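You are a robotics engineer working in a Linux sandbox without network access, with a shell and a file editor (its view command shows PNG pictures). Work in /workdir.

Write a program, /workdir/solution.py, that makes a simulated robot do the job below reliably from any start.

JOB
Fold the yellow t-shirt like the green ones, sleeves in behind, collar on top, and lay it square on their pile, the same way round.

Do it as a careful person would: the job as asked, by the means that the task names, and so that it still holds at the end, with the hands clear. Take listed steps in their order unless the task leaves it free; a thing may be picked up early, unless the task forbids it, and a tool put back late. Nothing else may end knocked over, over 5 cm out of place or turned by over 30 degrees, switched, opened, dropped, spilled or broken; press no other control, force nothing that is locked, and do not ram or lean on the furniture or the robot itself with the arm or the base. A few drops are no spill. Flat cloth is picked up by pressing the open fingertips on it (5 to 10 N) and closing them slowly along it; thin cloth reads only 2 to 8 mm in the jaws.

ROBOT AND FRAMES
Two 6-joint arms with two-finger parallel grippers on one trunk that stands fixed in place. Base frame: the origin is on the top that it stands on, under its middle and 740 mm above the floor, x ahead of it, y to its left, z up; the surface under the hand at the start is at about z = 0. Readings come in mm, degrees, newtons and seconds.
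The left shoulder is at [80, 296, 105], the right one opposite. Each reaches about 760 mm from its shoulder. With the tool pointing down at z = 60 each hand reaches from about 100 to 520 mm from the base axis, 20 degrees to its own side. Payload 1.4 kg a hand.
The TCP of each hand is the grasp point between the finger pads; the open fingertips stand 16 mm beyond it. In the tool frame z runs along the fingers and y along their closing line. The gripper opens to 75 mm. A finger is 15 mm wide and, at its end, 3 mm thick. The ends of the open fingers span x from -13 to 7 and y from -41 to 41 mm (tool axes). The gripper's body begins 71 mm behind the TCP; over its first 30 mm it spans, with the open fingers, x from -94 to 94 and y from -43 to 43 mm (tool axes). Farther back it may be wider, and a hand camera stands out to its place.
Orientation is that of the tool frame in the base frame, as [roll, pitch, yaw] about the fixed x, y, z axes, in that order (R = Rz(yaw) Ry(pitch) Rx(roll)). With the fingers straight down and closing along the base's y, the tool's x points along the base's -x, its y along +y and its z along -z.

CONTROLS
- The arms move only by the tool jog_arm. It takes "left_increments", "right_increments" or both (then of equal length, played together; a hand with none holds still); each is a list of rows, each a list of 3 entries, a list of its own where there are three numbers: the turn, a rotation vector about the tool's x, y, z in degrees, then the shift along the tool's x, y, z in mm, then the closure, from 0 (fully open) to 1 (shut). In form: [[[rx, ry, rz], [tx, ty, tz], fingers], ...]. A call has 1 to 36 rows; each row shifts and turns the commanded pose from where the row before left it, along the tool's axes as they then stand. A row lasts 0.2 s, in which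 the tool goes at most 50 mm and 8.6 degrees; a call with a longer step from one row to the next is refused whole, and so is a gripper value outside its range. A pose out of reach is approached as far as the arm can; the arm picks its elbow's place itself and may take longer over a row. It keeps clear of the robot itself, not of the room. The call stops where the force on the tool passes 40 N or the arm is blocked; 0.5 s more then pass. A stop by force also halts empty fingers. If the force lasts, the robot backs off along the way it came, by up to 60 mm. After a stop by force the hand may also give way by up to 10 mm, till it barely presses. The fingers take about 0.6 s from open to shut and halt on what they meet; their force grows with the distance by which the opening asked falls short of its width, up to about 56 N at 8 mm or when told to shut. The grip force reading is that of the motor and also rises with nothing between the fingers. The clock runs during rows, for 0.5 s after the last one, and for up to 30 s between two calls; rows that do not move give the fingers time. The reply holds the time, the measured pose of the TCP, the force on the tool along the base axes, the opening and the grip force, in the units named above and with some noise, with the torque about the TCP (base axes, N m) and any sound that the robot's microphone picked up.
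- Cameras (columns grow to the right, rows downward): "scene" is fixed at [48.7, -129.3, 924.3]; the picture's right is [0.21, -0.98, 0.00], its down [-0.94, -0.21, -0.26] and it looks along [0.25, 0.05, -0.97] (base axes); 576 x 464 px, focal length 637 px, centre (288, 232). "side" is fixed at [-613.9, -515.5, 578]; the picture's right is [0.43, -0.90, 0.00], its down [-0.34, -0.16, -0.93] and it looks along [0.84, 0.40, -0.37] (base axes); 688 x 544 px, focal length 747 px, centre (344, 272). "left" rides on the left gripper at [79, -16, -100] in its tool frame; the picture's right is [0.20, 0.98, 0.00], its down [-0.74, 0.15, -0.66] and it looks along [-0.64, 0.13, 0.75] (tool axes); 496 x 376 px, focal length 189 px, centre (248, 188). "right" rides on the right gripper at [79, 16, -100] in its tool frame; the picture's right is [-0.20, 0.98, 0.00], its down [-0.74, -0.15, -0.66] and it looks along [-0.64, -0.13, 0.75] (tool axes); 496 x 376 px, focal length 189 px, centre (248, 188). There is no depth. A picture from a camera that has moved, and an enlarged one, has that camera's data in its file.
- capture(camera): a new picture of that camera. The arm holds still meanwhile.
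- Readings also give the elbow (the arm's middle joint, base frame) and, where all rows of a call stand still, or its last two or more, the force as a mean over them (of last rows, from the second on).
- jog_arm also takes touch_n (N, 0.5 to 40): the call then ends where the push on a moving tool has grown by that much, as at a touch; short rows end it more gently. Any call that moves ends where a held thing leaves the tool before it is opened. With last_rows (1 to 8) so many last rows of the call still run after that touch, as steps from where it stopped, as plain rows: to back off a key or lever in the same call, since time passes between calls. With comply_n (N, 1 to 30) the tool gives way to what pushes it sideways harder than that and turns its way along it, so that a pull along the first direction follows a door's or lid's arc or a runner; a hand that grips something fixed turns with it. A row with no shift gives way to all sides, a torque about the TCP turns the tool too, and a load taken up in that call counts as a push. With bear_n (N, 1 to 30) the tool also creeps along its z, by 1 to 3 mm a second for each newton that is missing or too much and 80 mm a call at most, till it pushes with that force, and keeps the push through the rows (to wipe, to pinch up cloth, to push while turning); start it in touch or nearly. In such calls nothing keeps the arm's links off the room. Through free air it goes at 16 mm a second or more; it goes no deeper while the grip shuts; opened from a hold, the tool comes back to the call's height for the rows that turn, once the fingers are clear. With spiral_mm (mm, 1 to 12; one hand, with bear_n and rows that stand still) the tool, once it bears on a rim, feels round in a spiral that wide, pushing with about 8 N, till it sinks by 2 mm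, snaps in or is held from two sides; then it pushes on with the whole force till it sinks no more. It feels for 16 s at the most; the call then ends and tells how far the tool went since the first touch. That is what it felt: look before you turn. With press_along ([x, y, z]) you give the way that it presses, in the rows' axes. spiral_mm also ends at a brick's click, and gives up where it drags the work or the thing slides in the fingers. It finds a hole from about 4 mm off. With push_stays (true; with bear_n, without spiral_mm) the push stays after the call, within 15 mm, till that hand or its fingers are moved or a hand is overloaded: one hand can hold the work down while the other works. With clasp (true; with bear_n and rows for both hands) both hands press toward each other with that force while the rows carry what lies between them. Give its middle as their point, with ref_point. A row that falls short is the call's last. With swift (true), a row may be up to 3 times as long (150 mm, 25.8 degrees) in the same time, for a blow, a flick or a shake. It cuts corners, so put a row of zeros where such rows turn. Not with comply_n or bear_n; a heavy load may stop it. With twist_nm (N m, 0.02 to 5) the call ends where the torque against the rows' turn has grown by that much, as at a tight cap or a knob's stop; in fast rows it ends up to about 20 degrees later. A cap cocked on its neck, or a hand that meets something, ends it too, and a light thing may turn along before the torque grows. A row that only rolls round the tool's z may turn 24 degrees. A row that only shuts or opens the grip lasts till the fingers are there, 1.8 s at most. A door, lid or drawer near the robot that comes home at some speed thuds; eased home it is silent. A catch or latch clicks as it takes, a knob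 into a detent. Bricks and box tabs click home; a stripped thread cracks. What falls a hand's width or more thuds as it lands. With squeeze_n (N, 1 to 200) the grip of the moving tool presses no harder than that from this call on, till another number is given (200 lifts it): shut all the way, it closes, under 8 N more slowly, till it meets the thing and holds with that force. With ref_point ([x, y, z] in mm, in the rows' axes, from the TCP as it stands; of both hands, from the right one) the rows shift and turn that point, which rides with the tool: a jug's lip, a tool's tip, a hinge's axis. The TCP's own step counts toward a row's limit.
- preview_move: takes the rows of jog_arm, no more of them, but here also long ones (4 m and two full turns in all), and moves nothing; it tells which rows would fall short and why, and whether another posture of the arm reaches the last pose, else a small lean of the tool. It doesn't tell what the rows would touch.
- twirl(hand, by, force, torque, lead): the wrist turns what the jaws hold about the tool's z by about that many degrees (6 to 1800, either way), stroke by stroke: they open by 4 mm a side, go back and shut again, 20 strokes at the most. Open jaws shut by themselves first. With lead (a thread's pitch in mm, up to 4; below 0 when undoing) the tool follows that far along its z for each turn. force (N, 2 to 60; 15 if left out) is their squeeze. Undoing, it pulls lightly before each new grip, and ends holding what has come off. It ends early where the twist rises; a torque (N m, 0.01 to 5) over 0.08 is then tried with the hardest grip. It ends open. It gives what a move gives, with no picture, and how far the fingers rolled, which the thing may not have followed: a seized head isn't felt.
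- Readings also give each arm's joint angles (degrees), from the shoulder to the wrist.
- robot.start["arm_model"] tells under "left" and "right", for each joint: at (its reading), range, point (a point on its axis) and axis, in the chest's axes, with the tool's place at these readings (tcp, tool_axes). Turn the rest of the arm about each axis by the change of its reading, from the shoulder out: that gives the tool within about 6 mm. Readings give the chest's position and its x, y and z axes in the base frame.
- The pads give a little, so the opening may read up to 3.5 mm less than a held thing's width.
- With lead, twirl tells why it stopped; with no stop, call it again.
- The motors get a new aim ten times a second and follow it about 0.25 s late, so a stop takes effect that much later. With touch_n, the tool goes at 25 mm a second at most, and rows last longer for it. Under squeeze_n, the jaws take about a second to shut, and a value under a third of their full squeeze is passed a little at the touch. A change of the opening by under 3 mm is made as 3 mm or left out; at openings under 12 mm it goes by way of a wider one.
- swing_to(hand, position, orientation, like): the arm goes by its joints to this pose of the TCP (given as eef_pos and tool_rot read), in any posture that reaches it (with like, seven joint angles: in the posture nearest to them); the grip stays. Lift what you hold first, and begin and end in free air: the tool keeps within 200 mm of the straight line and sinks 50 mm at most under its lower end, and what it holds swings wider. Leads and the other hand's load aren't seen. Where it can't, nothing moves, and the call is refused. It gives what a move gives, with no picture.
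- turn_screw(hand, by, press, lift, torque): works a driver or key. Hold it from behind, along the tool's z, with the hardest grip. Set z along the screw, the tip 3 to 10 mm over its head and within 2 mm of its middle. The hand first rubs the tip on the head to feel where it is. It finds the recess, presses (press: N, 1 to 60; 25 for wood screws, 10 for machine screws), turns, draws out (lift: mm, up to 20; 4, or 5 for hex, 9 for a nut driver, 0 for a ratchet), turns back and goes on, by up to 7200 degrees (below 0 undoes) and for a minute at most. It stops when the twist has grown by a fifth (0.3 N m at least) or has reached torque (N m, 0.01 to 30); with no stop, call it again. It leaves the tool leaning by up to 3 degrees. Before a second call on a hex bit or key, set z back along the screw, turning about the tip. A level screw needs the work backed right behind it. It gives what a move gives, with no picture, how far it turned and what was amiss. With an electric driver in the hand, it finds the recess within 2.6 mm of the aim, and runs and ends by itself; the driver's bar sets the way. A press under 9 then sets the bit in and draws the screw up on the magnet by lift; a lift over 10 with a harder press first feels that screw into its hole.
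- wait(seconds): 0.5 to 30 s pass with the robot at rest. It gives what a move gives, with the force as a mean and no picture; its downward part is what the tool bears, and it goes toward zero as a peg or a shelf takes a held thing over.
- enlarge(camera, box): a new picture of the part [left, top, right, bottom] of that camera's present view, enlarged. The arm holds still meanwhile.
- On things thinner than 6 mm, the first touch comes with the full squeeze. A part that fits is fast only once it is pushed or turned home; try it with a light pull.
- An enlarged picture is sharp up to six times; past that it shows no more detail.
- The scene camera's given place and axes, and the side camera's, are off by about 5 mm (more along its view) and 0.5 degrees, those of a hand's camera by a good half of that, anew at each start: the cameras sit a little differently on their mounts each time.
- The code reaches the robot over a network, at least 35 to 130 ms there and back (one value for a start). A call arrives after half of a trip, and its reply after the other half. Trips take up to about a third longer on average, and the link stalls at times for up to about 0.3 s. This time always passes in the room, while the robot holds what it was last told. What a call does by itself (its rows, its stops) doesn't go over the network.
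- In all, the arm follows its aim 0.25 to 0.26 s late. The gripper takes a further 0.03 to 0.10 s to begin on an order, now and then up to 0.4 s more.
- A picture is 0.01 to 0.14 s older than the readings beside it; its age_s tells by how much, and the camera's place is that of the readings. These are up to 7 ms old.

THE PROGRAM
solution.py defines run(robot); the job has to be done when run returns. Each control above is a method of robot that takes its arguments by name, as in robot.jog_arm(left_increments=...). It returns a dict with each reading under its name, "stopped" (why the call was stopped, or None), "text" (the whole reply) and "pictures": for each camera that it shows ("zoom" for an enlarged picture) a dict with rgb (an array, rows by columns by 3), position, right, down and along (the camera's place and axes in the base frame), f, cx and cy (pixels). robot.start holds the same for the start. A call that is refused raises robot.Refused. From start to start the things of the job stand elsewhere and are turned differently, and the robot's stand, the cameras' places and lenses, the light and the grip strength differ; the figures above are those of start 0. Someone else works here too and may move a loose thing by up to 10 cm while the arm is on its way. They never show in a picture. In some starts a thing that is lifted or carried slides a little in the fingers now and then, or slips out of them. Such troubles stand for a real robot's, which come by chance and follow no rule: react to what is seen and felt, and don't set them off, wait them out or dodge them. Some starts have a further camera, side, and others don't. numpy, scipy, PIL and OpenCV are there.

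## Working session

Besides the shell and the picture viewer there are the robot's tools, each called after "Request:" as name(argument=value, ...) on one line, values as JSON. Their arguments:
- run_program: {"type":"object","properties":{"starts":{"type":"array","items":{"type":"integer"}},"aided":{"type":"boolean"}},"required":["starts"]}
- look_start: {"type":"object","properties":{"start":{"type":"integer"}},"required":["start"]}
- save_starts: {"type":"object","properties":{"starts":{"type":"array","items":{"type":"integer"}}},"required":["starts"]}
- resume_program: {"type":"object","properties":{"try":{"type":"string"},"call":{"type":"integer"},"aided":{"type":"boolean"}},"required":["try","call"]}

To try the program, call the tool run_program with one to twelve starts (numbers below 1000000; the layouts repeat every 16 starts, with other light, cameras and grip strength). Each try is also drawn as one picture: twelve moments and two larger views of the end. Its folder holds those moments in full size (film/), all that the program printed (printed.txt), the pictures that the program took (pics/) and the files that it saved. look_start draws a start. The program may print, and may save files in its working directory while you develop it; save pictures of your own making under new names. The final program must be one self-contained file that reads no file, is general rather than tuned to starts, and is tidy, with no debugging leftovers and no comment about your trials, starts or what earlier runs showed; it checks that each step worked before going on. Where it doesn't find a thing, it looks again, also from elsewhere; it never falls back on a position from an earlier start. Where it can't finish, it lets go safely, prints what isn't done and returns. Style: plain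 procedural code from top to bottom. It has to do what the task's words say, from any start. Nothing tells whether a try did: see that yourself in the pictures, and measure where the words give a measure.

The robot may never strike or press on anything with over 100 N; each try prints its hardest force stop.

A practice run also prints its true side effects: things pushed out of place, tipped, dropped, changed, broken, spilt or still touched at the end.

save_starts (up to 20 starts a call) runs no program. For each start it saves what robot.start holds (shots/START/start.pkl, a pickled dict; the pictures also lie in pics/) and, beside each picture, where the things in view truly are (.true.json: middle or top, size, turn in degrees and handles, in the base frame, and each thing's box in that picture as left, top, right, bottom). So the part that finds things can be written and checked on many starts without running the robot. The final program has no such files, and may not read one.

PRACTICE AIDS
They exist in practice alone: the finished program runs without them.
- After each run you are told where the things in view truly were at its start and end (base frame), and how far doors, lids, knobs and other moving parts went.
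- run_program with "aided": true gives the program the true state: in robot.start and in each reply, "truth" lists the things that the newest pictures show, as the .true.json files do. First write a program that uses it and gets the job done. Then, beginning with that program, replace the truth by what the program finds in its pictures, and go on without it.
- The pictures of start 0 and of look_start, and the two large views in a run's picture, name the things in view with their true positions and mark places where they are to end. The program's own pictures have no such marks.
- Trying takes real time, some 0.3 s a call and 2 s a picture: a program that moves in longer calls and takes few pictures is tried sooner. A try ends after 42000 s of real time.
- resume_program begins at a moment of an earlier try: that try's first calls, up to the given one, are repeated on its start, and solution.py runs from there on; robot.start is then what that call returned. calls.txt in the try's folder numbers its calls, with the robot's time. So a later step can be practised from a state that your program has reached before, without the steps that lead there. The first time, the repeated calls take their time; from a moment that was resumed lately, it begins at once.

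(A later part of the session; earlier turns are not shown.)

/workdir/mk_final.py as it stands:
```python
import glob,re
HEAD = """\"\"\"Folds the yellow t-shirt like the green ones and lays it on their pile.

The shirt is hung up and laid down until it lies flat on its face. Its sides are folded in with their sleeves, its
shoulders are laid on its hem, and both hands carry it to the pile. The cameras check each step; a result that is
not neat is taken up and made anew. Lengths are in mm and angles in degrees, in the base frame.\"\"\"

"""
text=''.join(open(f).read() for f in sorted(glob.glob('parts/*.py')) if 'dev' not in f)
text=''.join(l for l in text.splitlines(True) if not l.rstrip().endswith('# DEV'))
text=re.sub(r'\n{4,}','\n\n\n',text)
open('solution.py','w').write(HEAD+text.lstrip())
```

```bash
cd /workdir; python mk_final.py; wc solution.py; sed -n 1,520p solution.py
```

```text
 1681 11423 87411 solution.py
"""Folds the yellow t-shirt like the green ones and lays it on their pile.

The shirt is hung up and laid down until it lies flat on its face. Its sides are folded in with their sleeves, its
shoulders are laid on its hem, and both hands carry it to the pile. The cameras check each step; a result that is
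not neat is taken up and made anew. Lengths are in mm and angles in degrees, in the base frame."""

import cv2
import numpy as np
from scipy import ndimage, optimize, spatial
from scipy.spatial.transform import Rotation as Rot

# ---------------------------------------------------------------- the arms
# A hand's pose is [x, y, z, tilt, lean, spin, closure]: the fingertips stand at x, y, z; the fingers
# tilt from straight down away from the arm's base, lean sideways, and spin about themselves.

SIDE = {"left": 1.0, "right": -1.0}
OTHER = {"left": "right", "right": "left"}
DOWN = np.diag([-1.0, 1.0, -1.0])
UPPER_ARM, FOREARM, FOREARM_BEND = 264.0, 252.2, 13.76
WRIST, HAND, HAND_OFFSET = 74.0, 165.7, 44.5
FINGERTIPS = np.array([-3.0, 0.0, 16.0])
JOINT_LOW = np.array([-135.0, -83.0, 7.0, -84.0, 8.0, -113.0])
JOINT_HIGH = np.array([135.0, 113.0, 169.0, 84.0, 172.0, 113.0])
MAST = np.array([[0.0, 0.0, 0.0], [0.0, 0.0, 70.0], [-200.0, 0.0, 750.0]])
TO_WALL, WALL = np.array([0.70, 0.714, 0.0]), 541.0
SHELF = np.array([335.0, 620.0])
UP = np.array([0.0, 0.0, 1.0])

aim = {}  # the pose that each hand has last been sent to
last = {}  # the newest readings
room = {}  # what has been found out about the cameras and the pile


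class Unfinished(Exception):
    """The job cannot go on; the message tells why."""


def unit(v):
    return np.asarray(v, float) / max(np.linalg.norm(v), 1e-9)


def heading(v):
    return np.degrees(np.arctan2(v[1], v[0]))


def toward(degrees):
    return np.array([np.cos(np.radians(degrees)), np.sin(np.radians(degrees))])


def left_of(v):
    return np.array([-v[1], v[0]])


def wrap(degrees):
    return (degrees + 180.0) % 360.0 - 180.0


def foot(hand):
    return np.array([60.0, 300.0 * SIDE[hand], 0.0])


def reach(hand, p):
    return np.linalg.norm(p[:2] - foot(hand)[:2])


def facing(hand, p):
    p = np.asarray(p, float)
    return np.degrees(np.arctan2(p[..., 1] - foot(hand)[1], p[..., 0] - foot(hand)[0]))


def axes_of(hand, poses):
    """Tool axes (n, 3, 3) of poses (n, 7)."""
    poses = np.atleast_2d(poses)
    wrist = Rot.from_euler("YXZ", poses[:, 3:6] * [-1, 1, -1], degrees=True)
    return (Rot.from_euler("z", facing(hand, poses)[:, None], degrees=True) * wrist).as_matrix() @ DOWN


def pose_of(hand, p, axes, closure):
    """The pose with the fingertips at p and these tool axes; or one pose for each of many axes."""
    R = Rot.from_euler("z", -facing(hand, p), degrees=True).as_matrix() @ axes @ DOWN
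    angles = [np.arctan2(R[..., 0, 2], R[..., 2, 2]), np.arcsin(np.clip(R[..., 1, 2], -1, 1)), np.arctan2(R[..., 1, 0], R[..., 1, 1])]
    poses = np.zeros(np.shape(axes)[:-2] + (7,))
    poses[..., :3], poses[..., 3:6], poses[..., 6] = p, -np.degrees(np.stack(angles, -1)), closure
    return poses


def posture(hand, poses):
    """Joint angles and the places of the arm's parts for poses (n, 7)."""
    poses = np.atleast_2d(poses)
    R = axes_of(hand, poses)
    p = poses[:, :3] - R @ FINGERTIPS
    x, z = R[:, :, 0], R[:, :, 2]
    root = foot(hand) + 105.0 * UP
    w = p - HAND_OFFSET * x - HAND * z - root
    yaw = np.arctan2(w[:, 1], w[:, 0])
    out = np.stack([np.cos(yaw), np.sin(yaw), 0 * yaw], 1)
    pitch = np.arctan2((z * out).sum(1), z[:, 2]) % (2 * np.pi)
    r = (w * out).sum(1) - 20.0 - WRIST * np.sin(pitch)
    h = w[:, 2] - WRIST * np.cos(pitch)
    cosine = (r * r + h * h - UPPER_ARM ** 2 - FOREARM ** 2) / (2 * UPPER_ARM * FOREARM)
    bend = np.arccos(np.clip(cosine, -1, 1))
    shoulder = np.arctan2(r, h) - np.arctan2(FOREARM * np.sin(bend), UPPER_ARM + FOREARM * np.cos(bend))
    elbow = bend + np.radians(FOREARM_BEND)
    x0 = np.cos(pitch)[:, None] * out - np.sin(pitch)[:, None] * UP
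    roll = np.arctan2((x * np.cross(z, x0)).sum(1), (x * x0).sum(1))
    swing = np.arccos(np.clip((z * np.cross(UP, out)).sum(1), -1, 1))
    angles = np.degrees(np.stack([yaw, shoulder, elbow, pitch - shoulder - elbow, swing, roll], 1))
    parts = {
        "shoulder": root + 20.0 * out,
        "elbow": root + (20.0 + UPPER_ARM * np.sin(shoulder))[:, None] * out + UPPER_ARM * np.cos(shoulder)[:, None] * UP,
        "wrist": root + (20.0 + r)[:, None] * out + h[:, None] * UP,
        "cuff": root + w,
        "body": p + R @ np.array([-44.0, 0.0, -90.0]),
        "camera": p + R @ np.array([79.0, -16.0 * SIDE[hand], -100.0]),
        "motor": root + w - 50.0 * x0,
        "tip": poses[:, :3],
    }
    return angles, 200.0 * (np.interp(poses[:, 2], [15.0, 40.0, 160.0], [0.68, 0.84, 0.95]) - cosine), parts


def segment_distance(p, a, b):
    d = b - a
    s = np.clip(((p - a) * d).sum(-1) / (d * d).sum(-1), 0, 1)
    return np.linalg.norm(p - a - s[..., None] * d, axis=-1)


def slack(hand, poses):
    """How far poses stay inside the joints' ranges and clear of robot and room; below 0 they don't."""
    angles, stretch, parts = posture(hand, poses)
    gaps = [segment_distance(parts["camera"], parts["shoulder"], parts["elbow"]) - 62.0,
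            np.linalg.norm(parts["camera"] - parts["shoulder"], axis=1) - 85.0,
            parts["camera"][:, 2] - 32.0, parts["body"][:, 2] - 48.0]
    for name, radius in (("tip", 22.0), ("camera", 28.0), ("body", 62.0), ("cuff", 50.0), ("motor", 45.0), ("wrist", 55.0)):
        at = parts[name]
        gaps += [WALL - 10.0 - radius - at @ TO_WALL,
                 segment_distance(at, foot(hand), foot(hand) + 105.0 * UP) - 45.0 - radius,
                 segment_distance(at, MAST[0], MAST[1]) - 55.0 - radius,
                 segment_distance(at, MAST[1], MAST[2]) - 28.0 - radius]
    for name in ("elbow", "wrist", "motor", "cuff"):
        under = SHELF - np.stack([parts[name] @ TO_WALL, parts[name][:, 2]], 1)
        gaps.append(np.linalg.norm(np.maximum(under, 0.0), axis=1) + np.minimum(under.max(1), 0.0) - 55.0)
    in_range = np.minimum(angles - JOINT_LOW, JOINT_HIGH - angles).min(1)
    return np.minimum(np.minimum(in_range, stretch), np.min(gaps, axis=0) / 2.0)


def arm_balls(hand, poses):
    """The arm as a chain of balls: middles (n, m, 3) and radii (m)."""
    parts = posture(hand, poses)[2]
    balls = [(parts["camera"], 26.0), (parts["body"], 60.0), (parts["cuff"], 48.0), (parts["motor"], 42.0), (parts["tip"], 14.0),
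             (0.5 * (parts["tip"] + parts["body"]), 38.0)]
    for a, b in (("shoulder", "elbow"), ("elbow", "wrist")):
        balls += [(parts[a] + s * (parts[b] - parts[a]) + 20.0 * UP, 48.0) for s in (0.25, 0.5, 0.75, 1.0)]
    return np.stack([b[0] for b in balls], 1), np.array([b[1] for b in balls])


def arms_apart(left, right):
    """The gap between the two arms for paired poses."""
    a, ra = arm_balls("left", left)
    b, rb = arm_balls("right", right)
    return (np.linalg.norm(a[:, :, None] - b[:, None], axis=3) - ra[:, None] - rb).min((1, 2))


def within_reach(hand, poses):
    """The poses, each with its tilt changed as little as the arm needs."""
    poses = np.array(np.atleast_2d(poses), float)
    changes = np.array(sorted(np.arange(-60.0, 121.0, 3.0), key=abs))
    tried = np.repeat(poses[:, None], len(changes), 1)
    tried[:, :, 3] += changes
    room_left = slack(hand, tried.reshape(-1, 7)).reshape(len(poses), -1)
    return tried[np.arange(len(poses)), np.argmax(np.minimum(room_left, 0.0), axis=1)]


def plan_paths(routes, speed):
    """One pose a row for each hand, through its waypoints; the hands pass their waypoints together."""
    count = max(len(r) for r in routes.values())
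    points = {h: np.array([aim[h]] + [r[min(i, len(r) - 1)] for i in range(count)], float)
              for h, r in routes.items()}
    spans = np.max([np.abs(np.diff(w, axis=0) * [1, 1, 1, 3, 3, 3, 60]).max(1) for w in points.values()], axis=0)
    marks = np.concatenate([[0.0]] + [i + np.linspace(0, 1, int(s / 12.0) + 2)[1:] for i, s in enumerate(spans)])
    fine, cost = {}, np.full(len(marks) - 1, 1e-4)
    for hand, w in points.items():
        path = within_reach(hand, np.stack([np.interp(marks, np.arange(count + 1), c) for c in w.T], 1))
        path[1:-1, 3] = ndimage.uniform_filter1d(path[:, 3], 3, mode="nearest")[1:-1]
        path[0] = w[0]
        R = Rot.from_matrix(axes_of(hand, path))
        turn = np.degrees((R[:-1].inv() * R[1:]).magnitude())
        shift = np.linalg.norm(np.diff(path[:, :3] - R.apply(FINGERTIPS), axis=0), axis=1)
        cost = np.max([cost, shift / (0.2 * speed), turn / (8.0 if speed <= 245 else 16.0), np.abs(np.diff(path[:, 6])) / 0.34], axis=0)
        fine[hand] = path
    clock = np.concatenate([[0.0], np.cumsum(cost)])
    ticks = np.linspace(0, clock[-1], int(np.ceil(clock[-1] - 1e-6)) + 1)[1:]
    return {h: np.stack([np.interp(ticks, clock, c) for c in path.T], 1) for h, path in fine.items()}


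def measured(hand):
    axes = Rot.from_euler("xyz", last[hand + "_tool_rot"], degrees=True).as_matrix()
    gap = last[hand + "_finger_gap"]
    closure = 1.0 if gap < 12.0 else opening(gap)
    return pose_of(hand, np.array(last[hand + "_eef_pos"], float) + axes @ FINGERTIPS, axes, closure)


def anchor(robot, hand):
    """Makes the commanded pose known again: the hand is sent to where it stands."""
    aim[hand] = measured(hand)
    try:
        last.update(robot.swing_to(hand=hand, position=last[hand + "_eef_pos"], orientation=last[hand + "_tool_rot"]))
    except robot.Refused:
        return


def rows_of(hand, path):
    """The rows that take a hand from where it is aimed through a path's poses."""
    poses = np.vstack([aim[hand], path])
    R = Rot.from_matrix(axes_of(hand, poses))
    turns = (R[:-1].inv() * R[1:]).as_rotvec(degrees=True)
    shifts = R[:-1].inv().apply(np.diff(poses[:, :3] - R.apply(FINGERTIPS), axis=0))
    return [[t.tolist(), s.tolist(), float(np.clip(c, 0, 1))] for t, s, c in zip(turns, shifts, poses[1:, 6])]


def play(robot, paths):
    """Sends the hands along paths of one pose a row. False if the robot stopped short."""
    count = max(len(p) for p in paths.values())
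    paths = {h: np.asarray(p)[np.minimum(np.arange(count), len(p) - 1)] for h, p in paths.items()}
    for first in range(0, count, 36):
        rows = {hand + "_increments": rows_of(hand, path[first:first + 36]) for hand, path in paths.items()}
        swift = any(np.linalg.norm(turn) > 8.55 or np.linalg.norm(shift) > 49.5 for some in rows.values() for turn, shift, _ in some)
        try:
            reply = robot.jog_arm(**rows, **({"swift": True} if swift else {}))
        except robot.Refused:
            return False
        last.update(reply)
        for hand, path in paths.items():
            aim[hand] = np.array(path[first:first + 36][-1])
        if reply["stopped"] or any("out of reach" in key for key in reply):
            for hand in paths:
                anchor(robot, hand)
            return False
    return True


def move(robot, routes, speed=240.0, rest=0):
    paths = plan_paths(routes, speed)
    return play(robot, {h: np.vstack([p] + [p[-1:]] * rest) for h, p in paths.items()})


def changed(pose, xy=None, z=None, tilt=None, lean=None, spin=None, closure=None):
    """A copy of a pose with some of its values replaced."""
    pose = np.array(pose, float)
    for where, value in ((slice(0, 2), xy), (2, z), (3, tilt), (4, lean), (5, spin), (6, closure)):
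        if value is not None:
            pose[where] = value
    return pose


def opening(mm):
    return 1.0 - mm / 75.0


# ---------------------------------------------------------------- handling cloth

ELBOW_ROOM = 36.0


def parked(hand):
    """A pose that leaves the table free for the scene camera."""
    return np.array([*{"left": (60.0, 480.0), "right": (130.0, -510.0)}[hand], 110.0, 0.0, 0.0, 0.0, opening(40)])


def ready(hand):
    """The pose by way of which a hand leaves its parking place and returns to it."""
    return changed(parked(hand), xy=foot(hand)[:2] + [190.0, -20.0 * SIDE[hand]], z=130.0)


def grip_choices(hand, xy, closing, leeway, z):
    """Poses that pinch at a point along a heading, as (cost, pose), best first."""
    ways = np.array([(closing + half + turn, tilt, lean, abs(turn), abs(lean))
                     for half in (0.0, 180.0) for turn in np.unique(np.linspace(-leeway, leeway, 13))
                     for tilt in np.arange(-60.0, 61.0, 5.0) for lean in (0.0, -10.0, 10.0, -20.0, 20.0)])
    axes = Rot.from_euler("ZYX", np.stack([ways[:, 0] - 90.0, -ways[:, 1], ways[:, 2]], 1), degrees=True).as_matrix() @ DOWN
    poses = pose_of(hand, np.array([xy[0], xy[1], z]), axes, 0.0)
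    out = 10.0 * unit(xy - foot(hand)[:2])
    fits = np.min([slack(hand, poses + [*step, 0, 0, 0, 0]) for step in ((0, 0, 0), (*out, 30), (*-out, 30))], axis=0) >= 0
    radial = np.abs(np.sin(np.radians(poses[:, 5]))) * max(reach(hand, xy) - 380.0, 0.0)
    cost = np.abs(ways[:, 1]) + 4.0 * ways[:, 4] + 32.0 * ways[:, 3] / (leeway + 1.0) + 0.04 * np.abs(poses[:, 5]) + 0.4 * radial
    return [(cost[i], poses[i]) for i in np.argsort(cost) if fits[i]]


def holds(hand):
    return 0.8 < last[hand + "_finger_gap"] < 25.0 and aim[hand][6] > 0.99


def route_to(hand, pose, clear):
    """Waypoints through free air to a pose."""
    route = [changed(aim[hand], z=max(aim[hand][2], clear))]
    if SIDE[hand] * (aim[hand][1] - foot(hand)[1]) > 60.0 and aim[hand][0] < 200.0:
        route.append(changed(ready(hand), spin=0.4 * pose[5], closure=pose[6]))
    return route + [changed(pose, z=max(pose[2], clear)), pose]


def give_of(hand, xy):
    """How far beyond the fingertips the soft arm has to be sent to press with about 7 N."""
    return 13.0 + 0.04 * max(reach(hand, xy) - 240.0, 0.0)


def droop_of(hand, xy):
    """How much lower than they read the fingertips of a far stretched arm may stand."""
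    return 0.12 * max(reach(hand, xy) - 430.0, 0.0)


def closing_line(hand, pose, way):
    """The level direction in which the fingers close, the one of its two senses that lies nearer to way."""
    line = unit(axes_of(hand, pose)[0, :2, 1])
    return line if line @ way > 0 else -line


def pinch(robot, grips, inward, wanted=None, gap=36.0, clear=75.0, press=True):
    """Presses the open fingertips on the cloth and closes them. grips: hand -> pose; inward: hand -> way into the cloth.

    With wanted (hand -> depth) a hand takes an edge: its camera sets one finger about so far inside that edge,
    and the hand moves as it closes, so that this finger stands still.
    Returns the holds: for each hand its pose and how far inside the edge it has closed."""
    lines = {h: closing_line(h, g, inward[h]) for h, g in grips.items()}
    slides = {h: (0.5 * gap if wanted else 8.0) * line for h, line in lines.items()}
    shorts = {h: (0.9 if wanted else 0.0) * droop_of(h, g) * toward(facing(h, g)) for h, g in grips.items()}
    starts = {h: within_reach(h, changed(g, g[:2] - slides[h] + shorts[h], closure=opening(gap)))[0] for h, g in grips.items()}
    hovers = {h: changed(s, z=s[2] + 20.0 + droop_of(h, s)) for h, s in starts.items()}
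    routes = {h: route_to(h, hover, starts[h][2] + clear) for h, hover in hovers.items()}
    longest = max(len(r) for r in routes.values())
    if not move(robot, {h: r[:1] * (longest - len(r)) + r for h, r in routes.items()}, speed=300.0):
        return {}
    lows = {h: changed(s, s[:2] - 0.5 * np.clip(measured(h)[:2] - s[:2], -12.0, 12.0),
                       s[2] + (7.0 - 0.8 * give_of(h, s) + 0.5 * droop_of(h, s) if press else 0.0)) for h, s in starts.items()}
    play(robot, {h: np.array([0.5 * (hovers[h] + low), low, low]) for h, low in lows.items()})
    wanted, astray = wanted or dict.fromkeys(grips, 0.0), list(grips) if wanted else []
    depths = dict(wanted)
    for moves_left in (2, 1, 0):
        paths = {}
        for hand in astray:
            lowest = measured(hand)[:3] - 10.0 * abs(axes_of(hand, measured(hand))[0, 2, 0]) * UP
            inside = edge_under(picture_of(robot, hand), lowest, lines[hand], gap)
            depths[hand] = wanted[hand] if inside is None else inside + 0.5 * gap
            step = np.clip(wanted[hand] - depths[hand], -25.0, 25.0)
            low = within_reach(hand, changed(lows[hand], lows[hand][:2] + step * lines[hand]))[0]
            if abs(step) > 7.0 and moves_left and np.linalg.norm(low[:2]) > 138.0:
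                top = max(hovers[hand][2], measured(hand)[2] + 18.0 + droop_of(hand, low))
                lifted, over, lows[hand] = changed(lows[hand], z=top), changed(low, z=top), low
                paths[hand] = np.array([lifted, lifted, lifted, over, over, 0.5 * (over + low), low, low])
        astray = list(paths)
        if paths:
            play(robot, paths)
    held, paths = {}, {}
    for hand, grip in grips.items():
        at, slide = measured(hand), slides[hand]
        deeper = max(aim[hand][2] - at[2] + give_of(hand, at), 3.0) if press else 0.0
        back = unit(foot(hand)[:2] - at[:2])
        pressed = changed(aim[hand], aim[hand][:2] + 0.7 * deeper * back, aim[hand][2] - deeper)
        shut = changed(pressed, pressed[:2] + slide + 0.6 * droop_of(hand, at) * back, pressed[2] - 2.0, closure=1.0)
        paths[hand] = np.vstack([0.5 * (aim[hand] + pressed), np.linspace(pressed, shut, 6), shut])
        held[hand] = (changed(grip, at[:2] + slide, at[2], closure=1.0),
                      wanted[hand] + np.clip(depths[hand] - wanted[hand], -10.0, 10.0))
    for _ in range(3):
        if play(robot, paths):
            break
        paths = {h: np.vstack([np.linspace(aim[h], path[-1], 7)[1:], path[-1]]) for h, path in paths.items()}
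    return held


def take_hold(robot, grips, inward, depths=None, gap=36.0, least=0.0, aside=0.0):
    """Pinches; a hand that holds nothing, or less than least, tries again farther in and aside. Returns the holds, or None."""
    if grips is None:
        return None
    held = pinch(robot, grips, inward, depths, gap)
    for k in (1, 2) if least else (1,):
        again = {h: changed(g, g[:2] + 6.0 * inward[h] + k * aside) for h, g in grips.items()
                 if not holds(h) or last[h + "_finger_gap"] < least - k + 1.0}
        if again:
            move(robot, {h: [changed(aim[h], closure=opening(30.0)), changed(aim[h], z=grips[h][2] + 50.0, closure=opening(30.0))] for h in again})
            held.update(pinch(robot, again, inward, depths and {h: depths[h] + 6.0 for h in again}, gap + 6.0, 50.0))
    if all(holds(hand) for hand in grips):
        return held
    let_go(robot)
    return None


def carry(robot, routes, speed, rest=0):
    """Moves hands that hold cloth. If one loses it or is stopped on the way, both set it down and the answer is False."""
    arrived = move(robot, routes, speed, rest) or all(np.linalg.norm(aim[h][:3] - route[-1][:3]) < 45.0 for h, route in routes.items())
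    if arrived and all(holds(hand) for hand in routes):
        return True
    let_go(robot)
    return False


def set_down(robot, routes, speed):
    """Carries cloth along routes; their last step makes up for how far the soft arms have trailed until then."""
    if not carry(robot, {h: route[:-1] for h, route in routes.items()}, speed):
        return False
    lags = {h: np.clip(aim[h][:2] - measured(h)[:2], -12.0, 12.0) for h in routes}
    return carry(robot, {h: [changed(route[-1], route[-1][:2] + lags[h])] for h, route in routes.items()}, 0.7 * speed)


def held_at(hand, xy, z):
    """The pose of a hand that holds cloth at a point, as upright as it can."""
    return changed(aim[hand], xy, z, tilt=min(aim[hand][3], 20.0), lean=0.0)


def is_parked(hand):
    return np.linalg.norm(aim[hand][:3] - parked(hand)[:3]) < 1.0


def park(robot, leads):
    """Sends hands to their parking places by way of leads (hand -> waypoints); one by one if they are stopped."""
    routes = {h: lead + [ready(h), parked(h)] for h, lead in leads.items() if not is_parked(h)}
    if not routes or move(robot, routes, speed=300.0):
        return
    for hand in 2 * list(routes):
        clear = changed(aim[hand], aim[hand][:2] + 0.25 * (ready(hand)[:2] - aim[hand][:2]), max(aim[hand][2], 100.0) + 20.0)
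        if is_parked(hand) or move(robot, {hand: [clear, ready(hand), parked(hand)]}):
            continue
        axes = axes_of(hand, ready(hand))[0]
        try:
            last.update(robot.swing_to(hand=hand, position=(ready(hand)[:3] - axes @ FINGERTIPS).tolist(),
                                       orientation=Rot.from_matrix(axes).as_euler("xyz", degrees=True).tolist()))
            aim[hand] = changed(ready(hand), closure=aim[hand][6])
        except robot.Refused:
            continue


def let_go(robot, away=None, gap=24.0, hands=tuple(SIDE), stay=False):
    """Lowers what the hands hold, opens them, strokes the cloth out along away (hand -> step) and parks them.

    A hand that lies on its side rises as it opens, so that its lower finger doesn't press on what is under it."""
    shut = [hand for hand in hands if aim[hand][6] > 0.9]
    high = [hand for hand in shut if holds(hand) and aim[hand][2] > 90.0]
    if high:
        move(robot, {h: [changed(aim[h], z=70.0)] for h in high})
    if shut:
        rises = {h: 1.8 + gap * max(abs(axes_of(h, aim[h])[0, 2, 1]) - 0.5, 0.0) for h in shut}
        play(robot, {h: np.array([changed(aim[h], z=aim[h][2] + k * rises[h], closure=opening(gap)) for k in (0.5, 0.9, 1.0)]) for h in shut})
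    leads = {h: 2 * [changed(aim[h], z=max(aim[h][2], 110.0))] for h in hands}
    for hand in shut:
        off = aim[hand][:2] + (away[hand] if away else 0.0)
        leads[hand] = [changed(aim[hand], off, aim[hand][2] + (25.0 if aim[hand][3] < 60.0 else 6.0), closure=opening(gap)),
                       changed(aim[hand], off + 30.0 * unit(ready(hand)[:2] - off), aim[hand][2] + 80.0, closure=opening(gap))]
    if stay:
        move(robot, leads, speed=300.0)
    else:
        park(robot, leads)


def carried(hand, grip, xy, z, upright=1.0, turn=0.0):
    """The pose of a hand that has carried its hold elsewhere, turned it, and come so much of the way upright."""
    spin = grip[5] + wrap(facing(hand, xy) - facing(hand, grip)) - turn
    return changed(grip, xy, z, (1.0 - upright) * grip[3], (1.0 - upright) * grip[4], spin, 1.0)


def grips_for(wishes, z=0.0):
    """The best poses to pinch with, or None. wishes: hand -> (point, closing heading, leeway)."""
    choices = {}
    for hand, (xy, closing, leeway) in wishes.items():
        choices[hand] = grip_choices(hand, np.asarray(xy, float), closing, leeway, z)[:100]
        if not choices[hand]:
            return None
    if len(choices) == 1:
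        return {hand: found[0][1] for hand, found in choices.items()}
    pairs = sorted(((a + b, left, right) for a, left in choices["left"] for b, right in choices["right"]), key=lambda p: p[0])
    clear = arms_apart(np.array([p[1] for p in pairs]), np.array([p[2] for p in pairs])) >= ELBOW_ROOM
    return dict(zip(SIDE, pairs[np.argmax(clear)][1:])) if clear.any() else None


def leaned_apart(routes, gap=ELBOW_ROOM):
    """Routes of both hands, with the hands leaned and spun as little as it takes to keep the arms a gap apart."""
    leans, spins = np.array([(lean, spin) for lean in np.arange(0.0, 41.0, 5.0) for spin in (0.0, -15.0, 15.0)]).T
    i, j = np.indices((len(leans), len(leans))).reshape(2, -1)
    cost = leans[i] ** 2 + leans[j] ** 2 + 2.0 * (spins[i] ** 2 + spins[j] ** 2)
    result = {hand: [] for hand in SIDE}
    for poses in zip(routes["left"], routes["right"]):
        hinge = np.array([*left_of(unit(poses[0][:2] - poses[1][:2])), 0.0])
        tried = []
        for hand, pose in zip(SIDE, poses):
            turns = Rot.from_rotvec(np.outer(leans, SIDE[hand] * hinge), degrees=True) * Rot.from_rotvec(np.outer(spins, UP), degrees=True)
            tried.append(within_reach(hand, pose_of(hand, pose[:3], turns.as_matrix() @ axes_of(hand, pose)[0], pose[6])))
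        fits = np.minimum(slack("left", tried[0]), 0.0)[i] + np.minimum(slack("right", tried[1]), 0.0)[j]
        best = np.argmax(300.0 * (np.minimum(arms_apart(tried[0][i], tried[1][j]), gap) + 3.0 * fits) - cost)
        result["left"].append(tried[0][i[best]])
        result["right"].append(tried[1][j[best]])
    return result


def tipped(hand, pose, way, degrees):
    """The pose with the hand's body leaned toward a level direction."""
    turn = Rot.from_rotvec(degrees * np.array([*left_of(unit(way)), 0.0]), degrees=True)
    return pose_of(hand, pose[:3], turn.as_matrix() @ axes_of(hand, pose)[0], pose[6])


def arc(hand, hold, step, end, rise, tip, turn=0.0):
    """Waypoints that carry a held edge over by a step and turn it; the hand ends higher by end and leaned that way by tip."""
    lift = 0.5 * give_of(hand, hold)
    route = [changed(hold, z=hold[2] + lift)]
    for s in np.linspace(0.0, 1.0, 7)[1:]:
        xy = hold[:2] + (0.5 - 0.5 * np.cos(np.pi * s)) * step
        z = hold[2] + lift + (end - lift) * s + rise * np.linalg.norm(step) * np.sin(np.pi * s)
        route.append(tipped(hand, carried(hand, hold, xy, z, s, s * turn), step, tip * s))
    return route


# ---------------------------------------------------------------- seeing
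# Pictures are redrawn as seen from straight above, on one grid over the table.

CELL = 2.0
GRID = np.stack(np.meshgrid(np.arange(-160.0, 800.0, CELL), np.arange(-760.0, 620.0, CELL), indexing="ij"), -1)


def picture_of(robot, camera):
    return robot.capture(camera=camera)["pictures"][camera]


def cells_of(places):
    """The rows and the columns of the grid at which places (n, 2) lie."""
    return tuple(np.clip(np.rint(np.nan_to_num((places - GRID[0, 0]) / CELL)), 0, np.array(GRID.shape[:2]) - 1).astype(int).T)
```

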